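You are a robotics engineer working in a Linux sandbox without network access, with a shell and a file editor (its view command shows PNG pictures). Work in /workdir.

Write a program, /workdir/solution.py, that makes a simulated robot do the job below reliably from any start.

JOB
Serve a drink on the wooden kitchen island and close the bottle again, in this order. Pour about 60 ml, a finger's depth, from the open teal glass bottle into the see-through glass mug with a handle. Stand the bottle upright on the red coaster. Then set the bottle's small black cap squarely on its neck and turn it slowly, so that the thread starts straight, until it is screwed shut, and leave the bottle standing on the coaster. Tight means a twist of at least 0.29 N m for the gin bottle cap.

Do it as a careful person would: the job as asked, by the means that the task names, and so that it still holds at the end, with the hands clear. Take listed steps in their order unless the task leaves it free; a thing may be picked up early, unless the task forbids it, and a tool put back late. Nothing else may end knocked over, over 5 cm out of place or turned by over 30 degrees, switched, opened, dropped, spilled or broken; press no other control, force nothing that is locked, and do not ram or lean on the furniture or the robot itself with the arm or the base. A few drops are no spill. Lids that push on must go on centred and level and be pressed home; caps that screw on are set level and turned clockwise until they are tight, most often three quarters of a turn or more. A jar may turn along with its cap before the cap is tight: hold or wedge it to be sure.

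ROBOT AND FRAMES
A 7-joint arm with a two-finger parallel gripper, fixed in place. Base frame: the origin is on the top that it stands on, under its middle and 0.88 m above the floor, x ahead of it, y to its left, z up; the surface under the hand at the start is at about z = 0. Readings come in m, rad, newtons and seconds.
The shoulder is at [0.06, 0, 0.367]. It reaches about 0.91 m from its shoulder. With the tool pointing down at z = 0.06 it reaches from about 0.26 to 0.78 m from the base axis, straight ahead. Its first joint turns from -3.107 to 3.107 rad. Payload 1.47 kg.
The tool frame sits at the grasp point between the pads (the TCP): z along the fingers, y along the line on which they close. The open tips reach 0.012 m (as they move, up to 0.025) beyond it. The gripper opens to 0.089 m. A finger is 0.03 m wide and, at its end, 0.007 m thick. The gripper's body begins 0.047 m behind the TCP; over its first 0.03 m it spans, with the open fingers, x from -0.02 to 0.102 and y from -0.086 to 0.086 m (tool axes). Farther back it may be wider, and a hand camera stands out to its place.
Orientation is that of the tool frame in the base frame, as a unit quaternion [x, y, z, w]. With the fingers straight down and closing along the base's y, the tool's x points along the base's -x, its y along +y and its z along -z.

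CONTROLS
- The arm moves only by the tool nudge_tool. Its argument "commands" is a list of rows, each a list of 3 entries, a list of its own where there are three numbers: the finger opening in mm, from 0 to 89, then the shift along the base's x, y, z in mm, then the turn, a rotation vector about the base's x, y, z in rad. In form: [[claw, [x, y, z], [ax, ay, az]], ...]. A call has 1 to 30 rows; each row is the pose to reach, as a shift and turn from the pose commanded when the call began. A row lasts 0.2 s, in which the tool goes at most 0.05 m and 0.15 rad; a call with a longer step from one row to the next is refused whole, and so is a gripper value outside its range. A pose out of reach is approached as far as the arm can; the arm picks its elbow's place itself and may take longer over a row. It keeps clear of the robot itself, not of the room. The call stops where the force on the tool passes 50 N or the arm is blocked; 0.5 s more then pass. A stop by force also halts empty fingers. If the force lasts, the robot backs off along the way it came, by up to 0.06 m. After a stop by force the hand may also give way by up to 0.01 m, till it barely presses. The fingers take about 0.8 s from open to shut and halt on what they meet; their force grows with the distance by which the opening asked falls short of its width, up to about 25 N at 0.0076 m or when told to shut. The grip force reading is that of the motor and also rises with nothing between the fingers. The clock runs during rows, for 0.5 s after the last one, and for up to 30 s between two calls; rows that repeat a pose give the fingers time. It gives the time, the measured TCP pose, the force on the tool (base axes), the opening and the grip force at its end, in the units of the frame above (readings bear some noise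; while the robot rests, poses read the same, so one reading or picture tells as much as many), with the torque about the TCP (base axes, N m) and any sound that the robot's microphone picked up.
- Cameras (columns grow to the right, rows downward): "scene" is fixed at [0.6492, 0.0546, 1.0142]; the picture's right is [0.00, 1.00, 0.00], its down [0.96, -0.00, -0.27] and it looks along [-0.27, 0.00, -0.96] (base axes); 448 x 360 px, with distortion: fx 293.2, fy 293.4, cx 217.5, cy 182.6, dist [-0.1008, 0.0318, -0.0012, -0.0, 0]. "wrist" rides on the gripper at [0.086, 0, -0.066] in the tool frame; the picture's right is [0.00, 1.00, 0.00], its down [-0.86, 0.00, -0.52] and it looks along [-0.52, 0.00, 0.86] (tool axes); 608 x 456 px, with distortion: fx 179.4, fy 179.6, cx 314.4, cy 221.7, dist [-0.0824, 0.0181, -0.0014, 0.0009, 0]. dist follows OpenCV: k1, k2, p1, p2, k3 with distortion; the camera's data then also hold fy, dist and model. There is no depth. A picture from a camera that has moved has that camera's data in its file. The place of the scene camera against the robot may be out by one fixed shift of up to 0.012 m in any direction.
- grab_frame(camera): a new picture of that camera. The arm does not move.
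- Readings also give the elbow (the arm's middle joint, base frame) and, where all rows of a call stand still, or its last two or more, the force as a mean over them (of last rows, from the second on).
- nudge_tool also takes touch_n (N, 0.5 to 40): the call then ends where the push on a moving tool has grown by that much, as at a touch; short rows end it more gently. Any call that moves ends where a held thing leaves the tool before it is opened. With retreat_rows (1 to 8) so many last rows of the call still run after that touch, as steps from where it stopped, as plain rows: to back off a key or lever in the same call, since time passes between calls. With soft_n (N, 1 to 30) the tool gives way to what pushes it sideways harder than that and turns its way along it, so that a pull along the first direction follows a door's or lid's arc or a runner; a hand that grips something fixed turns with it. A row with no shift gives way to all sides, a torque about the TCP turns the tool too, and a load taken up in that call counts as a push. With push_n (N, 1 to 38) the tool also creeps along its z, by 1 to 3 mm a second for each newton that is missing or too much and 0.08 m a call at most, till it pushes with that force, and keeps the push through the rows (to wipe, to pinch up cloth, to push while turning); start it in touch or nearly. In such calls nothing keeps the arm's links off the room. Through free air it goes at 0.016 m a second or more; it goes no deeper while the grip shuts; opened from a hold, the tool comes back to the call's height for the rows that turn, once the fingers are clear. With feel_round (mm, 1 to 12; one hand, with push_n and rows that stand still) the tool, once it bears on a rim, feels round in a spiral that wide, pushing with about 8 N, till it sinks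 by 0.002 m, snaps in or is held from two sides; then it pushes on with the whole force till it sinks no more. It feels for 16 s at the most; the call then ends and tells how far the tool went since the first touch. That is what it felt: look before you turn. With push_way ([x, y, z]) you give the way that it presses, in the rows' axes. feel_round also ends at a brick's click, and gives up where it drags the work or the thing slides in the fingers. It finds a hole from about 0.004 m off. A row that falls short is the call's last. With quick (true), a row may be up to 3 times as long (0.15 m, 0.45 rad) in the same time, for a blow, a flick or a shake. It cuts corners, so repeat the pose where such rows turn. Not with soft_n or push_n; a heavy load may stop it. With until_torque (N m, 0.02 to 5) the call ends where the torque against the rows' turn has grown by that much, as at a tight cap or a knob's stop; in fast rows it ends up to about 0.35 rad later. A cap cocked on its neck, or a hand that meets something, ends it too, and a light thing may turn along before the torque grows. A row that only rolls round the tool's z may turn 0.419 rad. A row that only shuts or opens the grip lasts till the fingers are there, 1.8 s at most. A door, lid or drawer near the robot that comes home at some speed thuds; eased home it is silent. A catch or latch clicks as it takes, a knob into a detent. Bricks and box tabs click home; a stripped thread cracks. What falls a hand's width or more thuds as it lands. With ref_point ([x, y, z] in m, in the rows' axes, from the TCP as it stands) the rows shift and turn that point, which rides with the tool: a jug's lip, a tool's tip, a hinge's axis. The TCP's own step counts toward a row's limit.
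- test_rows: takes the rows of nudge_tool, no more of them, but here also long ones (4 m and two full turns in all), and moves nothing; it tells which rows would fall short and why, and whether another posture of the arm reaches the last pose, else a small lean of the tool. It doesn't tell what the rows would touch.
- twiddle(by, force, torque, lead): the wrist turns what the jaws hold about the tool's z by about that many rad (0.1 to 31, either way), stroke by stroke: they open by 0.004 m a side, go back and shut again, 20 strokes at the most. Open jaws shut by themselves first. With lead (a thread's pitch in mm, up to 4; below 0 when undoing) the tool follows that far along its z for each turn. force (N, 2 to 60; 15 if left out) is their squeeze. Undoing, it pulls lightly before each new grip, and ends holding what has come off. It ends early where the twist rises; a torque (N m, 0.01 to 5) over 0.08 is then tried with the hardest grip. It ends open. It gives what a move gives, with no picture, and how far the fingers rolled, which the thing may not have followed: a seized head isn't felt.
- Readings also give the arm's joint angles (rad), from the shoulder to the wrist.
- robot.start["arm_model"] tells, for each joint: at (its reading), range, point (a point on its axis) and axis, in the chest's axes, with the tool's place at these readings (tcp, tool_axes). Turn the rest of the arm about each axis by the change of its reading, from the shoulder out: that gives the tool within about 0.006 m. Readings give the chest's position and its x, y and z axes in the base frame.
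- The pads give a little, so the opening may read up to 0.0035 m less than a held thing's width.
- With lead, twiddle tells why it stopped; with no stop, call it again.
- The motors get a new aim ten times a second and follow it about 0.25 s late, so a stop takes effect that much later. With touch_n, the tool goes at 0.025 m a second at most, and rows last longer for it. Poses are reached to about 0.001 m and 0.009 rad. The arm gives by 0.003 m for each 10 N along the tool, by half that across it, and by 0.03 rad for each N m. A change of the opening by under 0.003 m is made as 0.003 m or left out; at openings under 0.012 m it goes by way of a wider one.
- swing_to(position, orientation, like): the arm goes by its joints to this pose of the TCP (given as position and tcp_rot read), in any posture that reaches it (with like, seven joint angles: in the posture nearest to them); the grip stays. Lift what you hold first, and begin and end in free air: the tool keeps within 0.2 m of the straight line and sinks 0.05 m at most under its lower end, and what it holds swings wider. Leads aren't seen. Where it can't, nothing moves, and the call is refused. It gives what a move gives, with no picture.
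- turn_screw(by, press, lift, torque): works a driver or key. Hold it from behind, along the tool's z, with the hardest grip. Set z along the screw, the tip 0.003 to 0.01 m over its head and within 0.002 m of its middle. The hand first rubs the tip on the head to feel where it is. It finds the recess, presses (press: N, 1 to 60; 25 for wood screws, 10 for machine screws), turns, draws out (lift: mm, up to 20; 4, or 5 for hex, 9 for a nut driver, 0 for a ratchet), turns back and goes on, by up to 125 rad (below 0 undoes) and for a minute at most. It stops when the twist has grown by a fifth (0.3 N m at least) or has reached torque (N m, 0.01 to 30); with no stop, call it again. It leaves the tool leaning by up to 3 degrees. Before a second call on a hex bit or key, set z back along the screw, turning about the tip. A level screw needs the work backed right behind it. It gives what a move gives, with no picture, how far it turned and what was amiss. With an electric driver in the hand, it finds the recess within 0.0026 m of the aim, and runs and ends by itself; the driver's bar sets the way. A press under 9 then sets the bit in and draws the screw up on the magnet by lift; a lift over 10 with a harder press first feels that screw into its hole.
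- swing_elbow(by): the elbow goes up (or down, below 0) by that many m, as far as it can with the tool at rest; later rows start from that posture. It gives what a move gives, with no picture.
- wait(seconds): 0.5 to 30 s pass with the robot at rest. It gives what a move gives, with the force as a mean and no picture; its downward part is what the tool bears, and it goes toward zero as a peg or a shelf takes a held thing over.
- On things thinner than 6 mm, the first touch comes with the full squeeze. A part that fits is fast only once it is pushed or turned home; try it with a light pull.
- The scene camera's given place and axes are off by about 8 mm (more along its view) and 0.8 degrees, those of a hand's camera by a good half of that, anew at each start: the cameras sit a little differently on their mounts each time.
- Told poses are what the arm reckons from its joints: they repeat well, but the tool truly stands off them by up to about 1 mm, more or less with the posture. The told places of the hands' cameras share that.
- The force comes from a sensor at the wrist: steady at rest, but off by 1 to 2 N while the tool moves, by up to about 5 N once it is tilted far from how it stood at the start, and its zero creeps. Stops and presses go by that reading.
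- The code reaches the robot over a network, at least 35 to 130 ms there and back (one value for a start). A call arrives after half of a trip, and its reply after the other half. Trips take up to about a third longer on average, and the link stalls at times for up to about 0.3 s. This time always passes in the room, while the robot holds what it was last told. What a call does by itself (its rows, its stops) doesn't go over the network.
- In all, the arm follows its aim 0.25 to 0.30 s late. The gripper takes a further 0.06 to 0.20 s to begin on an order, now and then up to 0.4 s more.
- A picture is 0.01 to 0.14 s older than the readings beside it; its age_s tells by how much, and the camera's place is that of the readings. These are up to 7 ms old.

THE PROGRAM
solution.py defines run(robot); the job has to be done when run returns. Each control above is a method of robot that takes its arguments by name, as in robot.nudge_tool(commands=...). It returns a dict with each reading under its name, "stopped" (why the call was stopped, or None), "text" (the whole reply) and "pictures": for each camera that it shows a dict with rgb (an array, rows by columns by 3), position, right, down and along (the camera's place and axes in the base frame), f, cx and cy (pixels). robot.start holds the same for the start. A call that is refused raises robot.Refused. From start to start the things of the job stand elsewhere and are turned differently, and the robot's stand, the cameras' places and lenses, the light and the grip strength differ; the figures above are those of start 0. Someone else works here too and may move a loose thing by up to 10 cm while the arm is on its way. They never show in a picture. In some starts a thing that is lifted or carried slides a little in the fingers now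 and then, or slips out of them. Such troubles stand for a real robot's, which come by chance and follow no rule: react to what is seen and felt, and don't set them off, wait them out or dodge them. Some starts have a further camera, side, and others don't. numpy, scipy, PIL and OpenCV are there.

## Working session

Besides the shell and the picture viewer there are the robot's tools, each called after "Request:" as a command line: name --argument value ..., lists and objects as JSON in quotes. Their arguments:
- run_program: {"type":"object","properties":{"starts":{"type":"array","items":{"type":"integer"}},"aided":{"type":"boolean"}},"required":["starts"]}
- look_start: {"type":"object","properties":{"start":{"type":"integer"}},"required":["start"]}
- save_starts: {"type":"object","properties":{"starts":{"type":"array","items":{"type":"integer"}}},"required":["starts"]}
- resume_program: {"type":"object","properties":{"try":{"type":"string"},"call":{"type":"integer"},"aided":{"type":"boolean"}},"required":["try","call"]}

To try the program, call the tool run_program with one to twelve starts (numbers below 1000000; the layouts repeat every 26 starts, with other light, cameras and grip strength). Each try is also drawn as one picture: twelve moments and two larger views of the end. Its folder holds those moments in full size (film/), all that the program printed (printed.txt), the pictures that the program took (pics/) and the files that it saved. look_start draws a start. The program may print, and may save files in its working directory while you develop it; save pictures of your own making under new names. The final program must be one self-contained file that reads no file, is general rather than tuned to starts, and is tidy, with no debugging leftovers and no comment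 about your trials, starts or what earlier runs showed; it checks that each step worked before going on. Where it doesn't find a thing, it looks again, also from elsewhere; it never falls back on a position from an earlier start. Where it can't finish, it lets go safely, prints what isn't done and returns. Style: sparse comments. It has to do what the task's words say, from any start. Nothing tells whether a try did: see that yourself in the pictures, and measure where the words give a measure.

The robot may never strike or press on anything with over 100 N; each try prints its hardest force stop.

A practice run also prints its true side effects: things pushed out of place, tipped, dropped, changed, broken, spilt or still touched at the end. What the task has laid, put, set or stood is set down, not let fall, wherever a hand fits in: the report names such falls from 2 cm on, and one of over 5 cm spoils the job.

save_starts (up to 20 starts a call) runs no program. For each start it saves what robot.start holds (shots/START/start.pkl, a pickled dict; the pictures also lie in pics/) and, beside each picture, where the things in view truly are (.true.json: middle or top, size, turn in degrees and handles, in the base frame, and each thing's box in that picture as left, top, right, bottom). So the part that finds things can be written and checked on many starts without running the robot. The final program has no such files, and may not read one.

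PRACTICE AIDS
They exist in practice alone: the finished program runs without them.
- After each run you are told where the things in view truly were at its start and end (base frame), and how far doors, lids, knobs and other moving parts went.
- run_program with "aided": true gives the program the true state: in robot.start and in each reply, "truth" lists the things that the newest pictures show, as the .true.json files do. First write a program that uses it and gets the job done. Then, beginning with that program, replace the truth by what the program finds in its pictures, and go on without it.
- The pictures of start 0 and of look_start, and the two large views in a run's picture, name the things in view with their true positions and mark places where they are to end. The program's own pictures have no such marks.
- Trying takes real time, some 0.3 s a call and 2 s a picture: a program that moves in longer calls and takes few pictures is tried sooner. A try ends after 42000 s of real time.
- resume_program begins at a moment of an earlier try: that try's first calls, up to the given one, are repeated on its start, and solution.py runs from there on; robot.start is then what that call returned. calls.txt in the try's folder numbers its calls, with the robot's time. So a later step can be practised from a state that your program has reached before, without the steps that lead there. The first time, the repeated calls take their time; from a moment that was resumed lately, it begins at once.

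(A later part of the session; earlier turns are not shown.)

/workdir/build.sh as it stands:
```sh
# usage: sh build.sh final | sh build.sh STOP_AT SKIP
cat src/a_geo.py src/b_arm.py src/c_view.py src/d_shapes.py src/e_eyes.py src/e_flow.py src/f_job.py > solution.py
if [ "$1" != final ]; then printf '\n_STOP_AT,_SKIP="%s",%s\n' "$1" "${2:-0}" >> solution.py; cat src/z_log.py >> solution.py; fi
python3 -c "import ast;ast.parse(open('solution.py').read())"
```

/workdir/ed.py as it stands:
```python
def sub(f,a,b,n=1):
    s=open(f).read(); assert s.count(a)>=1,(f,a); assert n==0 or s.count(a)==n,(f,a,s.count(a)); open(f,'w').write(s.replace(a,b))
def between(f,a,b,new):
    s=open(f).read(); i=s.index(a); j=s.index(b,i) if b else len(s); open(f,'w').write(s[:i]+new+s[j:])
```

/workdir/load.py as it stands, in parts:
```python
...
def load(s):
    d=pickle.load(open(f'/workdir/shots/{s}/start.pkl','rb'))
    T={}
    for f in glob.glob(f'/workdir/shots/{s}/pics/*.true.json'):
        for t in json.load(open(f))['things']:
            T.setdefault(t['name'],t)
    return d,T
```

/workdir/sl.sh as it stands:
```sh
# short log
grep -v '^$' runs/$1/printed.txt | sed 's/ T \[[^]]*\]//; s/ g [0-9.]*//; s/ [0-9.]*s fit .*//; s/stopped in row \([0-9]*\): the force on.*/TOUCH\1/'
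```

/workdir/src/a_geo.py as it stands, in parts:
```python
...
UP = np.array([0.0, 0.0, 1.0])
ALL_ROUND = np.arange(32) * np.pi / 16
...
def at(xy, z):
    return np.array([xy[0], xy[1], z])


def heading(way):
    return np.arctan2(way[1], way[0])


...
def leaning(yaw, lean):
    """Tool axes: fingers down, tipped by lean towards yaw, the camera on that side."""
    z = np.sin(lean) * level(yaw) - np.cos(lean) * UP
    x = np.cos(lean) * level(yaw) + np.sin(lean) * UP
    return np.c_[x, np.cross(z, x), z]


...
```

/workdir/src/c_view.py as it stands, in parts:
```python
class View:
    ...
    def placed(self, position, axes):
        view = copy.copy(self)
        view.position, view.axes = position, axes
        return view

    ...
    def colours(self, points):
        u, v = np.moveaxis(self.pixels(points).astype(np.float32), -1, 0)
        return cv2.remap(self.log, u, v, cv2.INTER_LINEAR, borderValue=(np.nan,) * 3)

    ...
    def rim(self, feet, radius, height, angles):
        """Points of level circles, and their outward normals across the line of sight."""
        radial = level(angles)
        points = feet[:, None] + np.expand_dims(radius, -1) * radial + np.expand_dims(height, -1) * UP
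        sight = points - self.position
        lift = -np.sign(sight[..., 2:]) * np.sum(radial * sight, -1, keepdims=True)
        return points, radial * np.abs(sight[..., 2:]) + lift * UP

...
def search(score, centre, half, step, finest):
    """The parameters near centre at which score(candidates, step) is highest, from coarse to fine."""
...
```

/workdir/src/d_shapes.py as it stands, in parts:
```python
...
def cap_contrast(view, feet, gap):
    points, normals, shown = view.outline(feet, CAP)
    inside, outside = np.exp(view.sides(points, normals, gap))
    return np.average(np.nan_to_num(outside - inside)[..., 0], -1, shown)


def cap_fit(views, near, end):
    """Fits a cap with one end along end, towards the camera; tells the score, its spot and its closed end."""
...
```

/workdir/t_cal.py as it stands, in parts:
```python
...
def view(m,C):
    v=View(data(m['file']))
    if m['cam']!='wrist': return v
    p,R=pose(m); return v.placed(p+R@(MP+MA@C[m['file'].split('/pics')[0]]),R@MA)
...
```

View /workdir/view/m.png

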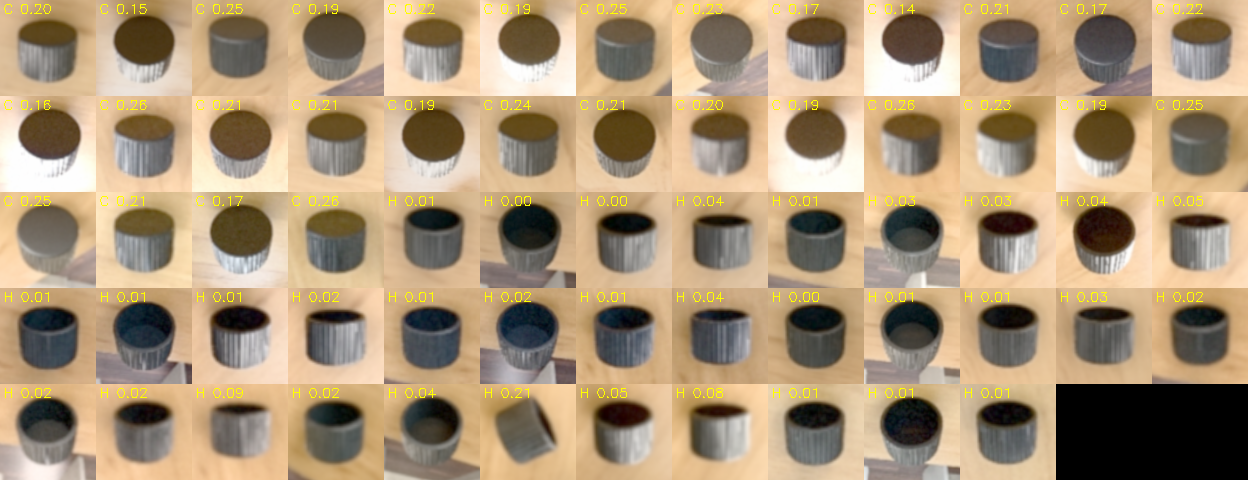

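```bash
cd /workdir && cat > t_hol4.py <<'E'
import pickle,numpy as np,data as D
np.set_printoptions(precision=2,suppress=True,linewidth=200)
R=pickle.load(open('/tmp/hol2.pkl','rb')); md=lambda a:np.median(a,0)
for q in (50,30):
 for ch,cn in (([1,0,0],'R'),([.5,.5,0],'RG')):
  for w in (0,0.25):
    f=lambda r:(r['wood']-np.percentile(r['face'],q,0)+w*(md(r['rim'])-md(r['face'])))@ch
    o=[]
    for up in (True,False):
        c=np.sort([f(r) for r in R if r['up']==up and not r['hollow']]); h=np.sort([f(r) for r in R if r['up']==up and r['hollow']]); o+=[c[-3:],h[:4],'|']
    print(q,cn,w,*o)
f=lambda r:(r['wood']-md(r['face']))[0]
print([(r['name'],round(float(f(r)),2)) for r in sorted([r for r in R if r['up'] and not r['hollow']],key=f)[-6:]])
E
python3 t_hol4.py
```

```text
50 R 0 [1.66 1.7  1.87] [2.21 2.31 2.36 2.48] | [1.59 1.61 1.7 ] [1.39 2.03 2.05 2.28] |
50 R 0.25 [1.67 1.76 2.01] [2.5  2.55 2.6  2.77] | [1.79 1.85 1.92] [1.44 2.2  2.29 2.48] |
50 RG 0 [1.47 1.48 1.63] [2.22 2.34 2.44 2.46] | [1.63 1.68 1.76] [1.37 2.03 2.06 2.13] |
50 RG 0.25 [1.48 1.51 1.74] [2.45 2.62 2.62 2.72] | [1.87 1.95 2.03] [1.44 2.22 2.38 2.42] |
30 R 0 [1.7  1.72 1.91] [2.3  2.45 2.47 2.59] | [1.6  1.62 1.72] [1.8  2.16 2.24 2.41] |
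30 R 0.25 [1.72 1.79 2.05] [2.58 2.69 2.72 2.78] | [1.81 1.87 1.93] [1.85 2.41 2.41 2.63] |
30 RG 0 [1.5  1.51 1.65] [2.29 2.47 2.49 2.5 ] | [1.66 1.7  1.79] [1.77 2.21 2.27 2.28] |
30 RG 0.25 [1.52 1.54 1.77] [2.52 2.64 2.73 2.76] | [1.9  1.99 2.05] [1.85 2.4  2.5  2.55] |
[('021_start0', 1.58), ('023_start13', 1.59), ('start70', 1.64), ('023_start0', 1.66), ('019_start12', 1.7), ('019_start42', 1.87)]
```

```bash
cd /workdir && python3 - <<'E'
from ed import *
between('src/d_shapes.py','def cap_fit(','def coaster_score','''def cap_fit(views, near, end):
    """Fits a cap with one end along end, towards the camera; tells the score, its spot and its closed end."""
    def brightness(view, foot, radius, height):
        return view.colours(view.rim(foot, radius, height, ALL_ROUND)[0]) @ [0.5, 0.5, 0]

    def feet(spots):
        return (np.c_[spots, np.zeros(len(spots))] + offset) @ axes

    wood = np.nanmedian(brightness(views[-1], at(near, 0)[None], 0.04, 0))
    axes = np.eye(3) if end[2] else leaning(heading(end), np.pi / 2)
    views = [view.placed(view.position @ axes, axes.T @ view.axes) for view in views]
    offset = (0.012 if end[2] else 0.0175) * UP - 0.012 * end
    spot, value = search(lambda spots, gap: sum(cap_contrast(view, feet(spots), gap) for view in views),
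                         near, 0.015, 0.003, 0.0005)
    hollow = wood - np.percentile(brightness(views[-1], feet(spot[None]), 0.01, 0.024), 30) > 2
    return value, spot, -end if hollow else end


''')
E
python3 t_hol2.py; python3 -c "
import pickle
R=pickle.load(open('/tmp/hol2.pkl','rb')); print(len(R),[(r['name'],r['up'],bool(r['hollow'])) for r in R if r['old']!=r['hollow']])"
for s in 67 68 69 70 71 72 73 74; do sh sl.sh 031_start$s | grep -E 'Trouble|Traceback|Error|> (survey|stand_bottle) coaster|>coaster' | sed 's/.*coaster \[[^]]*\] //; s/\[[-0-9. ]*\] err//' | cut -c1-60 | tr '\n' '|' | cut -c1-330; echo; done; sh build.sh flip 1
```

```text
231 [('start73', False, True)]
0.67  [ 0.2 -0.8]|0.84  [-26.   -3.1]|Trouble: the bottle slid in the fingers|0.88  [1.1 0.1]|0.23  [ 22.7 -25.7]|

0.81  [0.2 1.2]|0.81  [0.2 7.2]|0.82  [0.2 2.4]|0.23  [ 79.2 -38.4]|

0.80  [0.9 3.9]|0.83  [ 5.9 -3.1]|0.81  [-0.3  5.7]|0.48  [ -44.7 -131.1]|

0.85  [0.7 3. ]|0.89  [-20.9   2. ]|0.88  [0.7 3. ]|0.29  [  6.7 -78.4]|

0.85  [ 1.8 -3.7]|0.83  [-13.8  -6.1]|0.69  [ 1.6 -9.5]|0.43  [  48.4 -118.6]|Trouble: stopped in row 20: the held thing left the tool; th|0.68  [ 1.8 -4.7]|0.42  [  48.4 -118.6]|

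0.77  [-1.2 -2. ]|0.83  [1.6 2.3]|Trouble: the bottle slid in the fingers|0.57  [-1.2 -6.2]|0.29  [ -92.5 -112.1]|

0.75  [ 4.1 -0.1]|0.89  [12.5 -7. ]|0.86  [ 4.1 -0.1]|0.39  [-49.2 -25. ]|

0.77  [ 6.1 -1.1]|0.84  [ 4.7 -2.5]|0.83  [ 5.3 -1.1]|0.22  [41.3  6.1]|Trouble: stopped in row 19: the held thing left the tool; th|0.84  [ 6.1 -1.1]|0.23  [43.3  7.1]|
```

Request:
run_program --starts '[66,75,76,77,78,79]' --aided true

```text
start 66: the program ran to its end; ended at 137 s after 101 calls; force stops 0; side effects: gin bottle/cap on the floor; picture: runs/032_start66/film.png
truly, at the start (base frame, m): gin bottle middle [0.603, 0.084, 0.122], turned 32.0 degrees; glass mug middle [0.388, 0.07, 0.05], turned -28.0 degrees; coaster middle [0.487, -0.049, 0.003], turned -88.0 degrees
truly, at the end (base frame, m): gin bottle middle [0.603, 0.084, 0.122], turned 32.0 degrees; glass mug middle [0.388, 0.07, 0.05], turned -28.0 degrees; coaster middle [0.487, -0.049, 0.003], turned -88.0 degrees
truly, parts that move: mixer whisk turns from 0 (shut) to 360 (open) degrees: -0 at the start, -0 to -0 on the way, -0 at the end

start 75: the program ran to its end; ended at 53 s after 36 calls; force stops 0; side effects: none; picture: runs/032_start75/film.png
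truly, at the start (base frame, m): gin bottle middle [0.486, 0.417, 0.122], turned 128.0 degrees; glass mug middle [0.22, 0.189, 0.05], turned -124.0 degrees; coaster middle [0.27, 0.356, 0.003], turned -140.0 degrees
truly, at the end (base frame, m): gin bottle middle [0.486, 0.417, 0.122], turned 128.0 degrees; glass mug middle [0.22, 0.189, 0.05], turned -124.0 degrees; coaster middle [0.27, 0.356, 0.003], turned -140.0 degrees; gin bottle cap middle [0.487, 0.531, 0.012], turned 43.0 degrees; batter jug middle [0.709, 0.422, 0.055], turned 135.0 degrees; teaspoon middle [0.58, 0.325, 0.004], turned 130.0 degrees; cream jug middle [0.504, 0.26, 0.045], turned 135.0 degrees; fork middle [0.633, 0.35, 0.002], turned 137.0 degrees

start 76: the program ran to its end; ended at 61 s after 36 calls; force stops 0; side effects: none; picture: runs/032_start76/film.png
truly, at the start (base frame, m): gin bottle middle [0.66, 0.094, 0.122], turned -39.0 degrees; glass mug middle [0.366, 0.013, 0.05], turned 106.0 degrees; coaster middle [0.492, 0.02, 0.003], turned 84.0 degrees
truly, at the end (base frame, m): gin bottle middle [0.66, 0.094, 0.122], turned -39.0 degrees; glass mug middle [0.366, 0.013, 0.05], turned 106.0 degrees; coaster middle [0.492, 0.02, 0.003], turned 84.0 degrees; gin bottle cap middle [0.77, 0.029, 0.012], turned 0.0 degrees; batter jug middle [0.85, -0.203, 0.055], turned 90.0 degrees; teaspoon middle [0.69, -0.18, 0.004], turned 85.0 degrees; cream jug middle [0.59, -0.173, 0.045], turned 90.0 degrees; fork middle [0.745, -0.2, 0.002], turned 92.0 degrees
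truly, parts that move: mixer whisk turns from 0 (shut) to 360 (open) degrees: -0 at the start, -0 to -0 on the way, -0 at the end

start 77: the program ran to its end; ended at 60 s after 36 calls; force stops 0; side effects: none; picture: runs/032_start77/film.png
truly, at the start (base frame, m): gin bottle middle [0.627, 0.076, 0.122], turned 141.0 degrees; glass mug middle [0.343, 0.081, 0.05], turned -61.0 degrees; coaster middle [0.505, 0.01, 0.003], turned 0.0 degrees
truly, at the end (base frame, m): gin bottle middle [0.627, 0.076, 0.122], turned 141.0 degrees; glass mug middle [0.343, 0.081, 0.05], turned -61.0 degrees; coaster middle [0.505, 0.01, 0.003], turned 0.0 degrees; gin bottle cap middle [0.769, 0.028, 0.012], turned -4.0 degrees; batter jug middle [0.85, -0.203, 0.055], turned 90.0 degrees; teaspoon middle [0.69, -0.18, 0.004], turned 85.0 degrees; cream jug middle [0.59, -0.173, 0.045], turned 90.0 degrees; fork middle [0.745, -0.2, 0.002], turned 92.0 degrees
truly, parts that move: mixer whisk turns from 0 (shut) to 360 (open) degrees: -0 at the start, -0 to -0 on the way, -0 at the end

start 78: the program ran to its end; ended at 64 s after 36 calls; force stops 0; side effects: none; picture: runs/032_start78/film.png
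truly, at the start (base frame, m): gin bottle middle [0.638, 0.043, 0.122], turned -86.0 degrees; glass mug middle [0.376, 0.108, 0.05], turned 84.0 degrees; coaster middle [0.507, -0.016, 0.003], turned -93.0 degrees
truly, at the end (base frame, m): gin bottle middle [0.638, 0.043, 0.122], turned -86.0 degrees; glass mug middle [0.376, 0.108, 0.05], turned 84.0 degrees; coaster middle [0.507, -0.016, 0.003], turned -93.0 degrees; gin bottle cap middle [0.768, 0.031, 0.012], turned 0.0 degrees; batter jug middle [0.85, -0.203, 0.055], turned 90.0 degrees; teaspoon middle [0.69, -0.18, 0.004], turned 85.0 degrees; cream jug middle [0.59, -0.173, 0.045], turned 90.0 degrees; fork middle [0.745, -0.2, 0.002], turned 92.0 degrees
truly, parts that move: mixer whisk turns from 0 (shut) to 360 (open) degrees: -0 at the start, -0 to -0 on the way, -0 at the end

start 79: the program ran to its end; ended at 50 s after 36 calls; force stops 0; side effects: none; picture: runs/032_start79/film.png
truly, at the start (base frame, m): gin bottle middle [0.646, -0.046, 0.122], turned 177.0 degrees; glass mug middle [0.314, 0.067, 0.05], turned -57.0 degrees; coaster middle [0.514, 0.102, 0.003], turned -146.0 degrees; blender lid middle [0.35, -0.45, 0.3], turned 180.0 degrees; milk jug middle [0.26, -0.162, 0.065], turned 90.0 degrees; blender jug middle [0.325, -0.45, 0.203], turned -180.0 degrees; strawberry middle [0.373, -0.139, 0.015], turned -3.0 degrees; strawberry middle [0.378, -0.189, 0.017], turned 1.0 degrees; strawberry middle [0.425, -0.161, 0.016], turned 22.0 degrees; strawberry middle [0.417, -0.195, 0.017], turned -13.0 degrees; strawberry middle [0.452, -0.141, 0.015], turned -105.0 degrees; punnet middle [0.42, -0.17, 0.015], turned 0.0 degrees; strawberry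 middle [0.461, -0.194, 0.016], turned -20.0 degrees; blender rotor middle [0.35, -0.45, 0.127], turned to -0.0 degrees (shut 0.0, open 360.0); blender speed dial middle [0.35, -0.362, 0.048], turned to 0.0 degrees (shut 0.0, open 120.0); cream jug middle [0.59, -0.173, 0.045], turned 90.0 degrees
truly, at the end (base frame, m): gin bottle middle [0.646, -0.046, 0.122], turned 177.0 degrees; glass mug middle [0.314, 0.067, 0.05], turned -57.0 degrees; coaster middle [0.514, 0.102, 0.003], turned -146.0 degrees; gin bottle cap middle [0.77, 0.03, 0.012], turned 0.0 degrees; batter jug middle [0.85, -0.203, 0.055], turned 90.0 degrees; teaspoon middle [0.69, -0.18, 0.004], turned 85.0 degrees; cream jug middle [0.59, -0.173, 0.045], turned 90.0 degrees; fork middle [0.745, -0.2, 0.002], turned 92.0 degrees
truly, parts that move: blender rotor turns from 0 (shut) to 360 (open) degrees: -0 at the start, -0 to -0 on the way, -0 at the end; blender speed dial turns from 0 (shut) to 120 (open) degrees: 0 at the start, 0 to 0 on the way, 0 at the end; mixer whisk turns from 0 (shut) to 360 (open) degrees: -0 at the start, -0 to -0 on the way, -0 at the end
```

```bash
cd /workdir && for s in 66 75 76 77 78 79; do echo "## $s"; sh sl.sh 032_start$s | grep -E '^==|Trouble|Not done|Traceback|Error|KIND|NOW|HELD' | cut -c1-50 | sed 's/== //' | tr '\n' ';' | cut -c1-500; echo; done; sh sl.sh 032_start66 | sed 's/ F \[[^]]*\]//; s/ q \[[^]]*\]//' | grep -B14 -A8 -m3 'Trouble' | cut -c1-170 | tail -42
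```

```text
## 66
survey;KIND 1;Trouble: there is no free way for the arm;let_go;survey;take_cap;Trouble: stopped in row 8: the held thing left the;let_go;survey;Trouble: the cap is not to be seen;let_go;survey;Trouble: the cap is not to be seen;let_go;survey;Trouble: the cap is not to be seen;let_go;survey;Trouble: the cap is not to be seen;let_go;Not done: pour the drink; stand the bottle on the ;

## 75
survey;KIND 0;Trouble: there is no free way for the arm;let_go;survey;take_cap;HELD {'name': 'gin bottle cap', 'centre': [0.488, ;let_go;

## 76
survey;KIND 1;Trouble: there is no free way for the arm;let_go;survey;take_cap;HELD {'name': 'gin bottle cap', 'centre': [0.77, 0;let_go;

## 77
survey;KIND 2;Trouble: there is no free way for the arm;let_go;survey;take_cap;HELD {'name': 'gin bottle cap', 'centre': [0.769, ;let_go;

## 78
survey;KIND 1;Trouble: there is no free way for the arm;let_go;survey;take_cap;HELD {'name': 'gin bottle cap', 'centre': [0.769, ;let_go;

## 79
survey;KIND 2;Trouble: there is no free way for the arm;let_go;survey;take_cap;HELD {'name': 'gin bottle cap', 'centre': [0.769, ;let_go;

  > sight_cap cap [0.7707 0.0335] 0.60 [0.6] err [0.7 3.5]
 #23 nudge 41.0 [0.7703, 0.0327, 0.0906] w 0.0659  
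  > sight_cap cap [0.7698 0.0308] 0.49 [0.49] err [-0.2  0.8]
 #25 nudge 42.4 [0.7697, 0.0312, 0.0551] w 0.0659  
 #26 nudge 44.5 [0.7701, 0.0307, 0.0292] w 0.0659  
  >cap [0.7701 0.0303] 0.47 [0.55] err [0.1 0.3]
 #28 nudge 46.2 [0.7699, 0.0306, 0.029] w 0.0339  
 #29 nudge 48.1 [0.7696, 0.0306, 0.0486] w 0.0339  K[0.769, 0.03, 0.032] y0.0 t0 in[-6, 0, 15] 
 #30 nudge 50.3 [0.7695, 0.031, 0.2763] w 0.0  K[0.831, 0.182, -0.063] y13.0 t111 stopped in row 8: the held thing left the tool; the commanded pose is 
Trouble: stopped in row 8: the held thing left the tool; the commanded pose is now the measured one
== let_go
 #31 nudge 52.0 [0.7699, 0.0309, 0.2766] w 0.0655  
 #32 nudge 53.5 [0.7595, 0.0304, 0.36] w 0.0655  
 #33 nudge 55.0 [0.7595, 0.0304, 0.3597] w 0.0889  
== survey
 #35 swing 60.0 [0.4129, 0.2516, 0.4005] w 0.0889  
 #37 swing 62.5 [0.6328, 0.2414, 0.4] w 0.0889  
  > survey coaster [ 0.4909 -0.0525] 0.72 [0.52 0.82 0.83] err [ 3.9 -3.5]
--
  > survey coaster [ 0.4876 -0.0566] 0.83 [0.43 0.84 0.79 0.86] err [ 0.6 -7.6]
  > survey coaster [ 0.4914 -0.0522] 0.85 [0.85] err [ 4.4 -3.2]
  > survey bottle [0.6025 0.0773] 0.70 [0.07 0.55 0.04 0.71 0.83] err [-0.5 -6.7]
  > survey cap [ 0.4246 -0.1392] 0.34 [0.09 0.37 0.35 0.31 0.16] err [-406.4 -321.2]
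 #43 swing 69.8 [0.729, 0.1551, 0.3997] w 0.0889  
  > survey coaster [ 0.4876 -0.0566] 0.83 [0.43 0.84 0.79 0.86 0.31] err [ 0.6 -7.6]
  > survey coaster [ 0.4876 -0.0566] 0.88 [0.88] err [ 0.6 -7.6]
  > survey bottle [0.6025 0.0773] 0.70 [0.07 0.55 0.04 0.71 0.23 0.85] err [-0.5 -6.7]
  > survey cap [ 0.4246 -0.1392] 0.34 [0.09 0.37 0.35 0.31 0.22 0.18] err [-406.4 -321.2]
 #46 swing 73.2 [0.5084, 0.1471, 0.4003] w 0.0889  
  > survey coaster [ 0.4876 -0.0566] 0.84 [0.43 0.84 0.79 0.86 0.31 0.82] err [ 0.6 -7.6]
  > survey coaster [ 0.4876 -0.0566] 0.85 [0.85] err [ 0.6 -7.6]
  > survey bottle [0.6025 0.0773] 0.70 [0.07 0.55 0.04 0.71 0.23 0.33 0.84] err [-0.5 -6.7]
  > survey cap [ 0.4246 -0.1381] 0.34 [0.1  0.37 0.35 0.3  0.24 0.31 0.15] err [-406.4 -320.1]
Trouble: the cap is not to be seen
== let_go
 #49 nudge 76.2 [0.5085, 0.1466, 0.4002] w 0.0889  
 #50 nudge 77.3 [0.5086, 0.1466, 0.4002] w 0.0889  
== survey
 #52 swing 79.3 [0.4136, 0.2512, 0.3997] w 0.0889  
 #54 swing 81.8 [0.6331, 0.2405, 0.4] w 0.0889  
  > survey coaster [ 0.4902 -0.0544] 0.83 [0.84 0.84 0.82] err [ 3.2 -5.4]
  > survey coaster [ 0.4877 -0.0567] 0.89 [0.89] err [ 0.7 -7.7]
```

```bash
cd /workdir; ls; cat build.sh; wc -l src/*.py; ls runs | tail -20
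```

```text
base.py
build.sh
cal.pkl
cam.py
data.py
e1.py
ed.py
kin.py
load.py
mont.py
ms.sh
old
ph.sh
pics
runs
shots
sl.sh
solution.py
src
start0
t_200.py
t_a.py
t_b.py
t_bare.py
t_c.py
t_cal.py
t_cal2.py
t_cal3.py
t_caps.py
t_co.py
t_creep.py
t_cw.py
t_diag.py
t_drop.py
t_edge.py
t_find.py
t_fing.py
t_flow.py
t_free.py
t_gls.py
t_gls2.py
t_h.py
t_h2.py
t_hc.py
t_hol.py
t_hol2.py
t_hol3.py
t_hol4.py
t_hop.py
t_hopsim.py
t_k.py
t_lev2.py
t_level.py
t_m.py
t_mug.py
t_n.py
t_neck.py
t_neck2.py
t_noise.py
t_ortho.py
t_p2.py
t_p3.py
t_plan.py
t_prof.py
t_r.py
t_rim.py
t_s.py
t_sd.py
t_shape.py
t_sim.py
t_sim2.py
t_sim3.py
t_slide.py
t_sv.py
t_tint.py
t_top.py
t_top2.py
t_turn.py
t_why.py
t_x.py
t_z.py
v1.py
v2.py
view
# usage: sh build.sh final | sh build.sh STOP_AT SKIP
cat src/a_geo.py src/b_arm.py src/c_view.py src/d_shapes.py src/e_eyes.py src/e_flow.py src/f_job.py > solution.py
if [ "$1" != final ]; then printf '\n_STOP_AT,_SKIP="%s",%s\n' "$1" "${2:-0}" >> solution.py; cat src/z_log.py >> solution.py; fi
python3 -c "import ast;ast.parse(open('solution.py').read())"
   77 src/a_geo.py
  171 src/b_arm.py
   89 src/c_view.py
   82 src/d_shapes.py
   54 src/e_eyes.py
   39 src/e_flow.py
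  629 src/f_job.py
  161 src/z_log.py
   10 src/z_res.py
   18 src/z_rim.py
 1330 total
030_start61
030_start62
030_start63
030_start64
030_start65
030_start66
031_start67
031_start68
031_start69
031_start70
031_start71
031_start72
031_start73
031_start74
032_start66
032_start75
032_start76
032_start77
032_start78
032_start79
```

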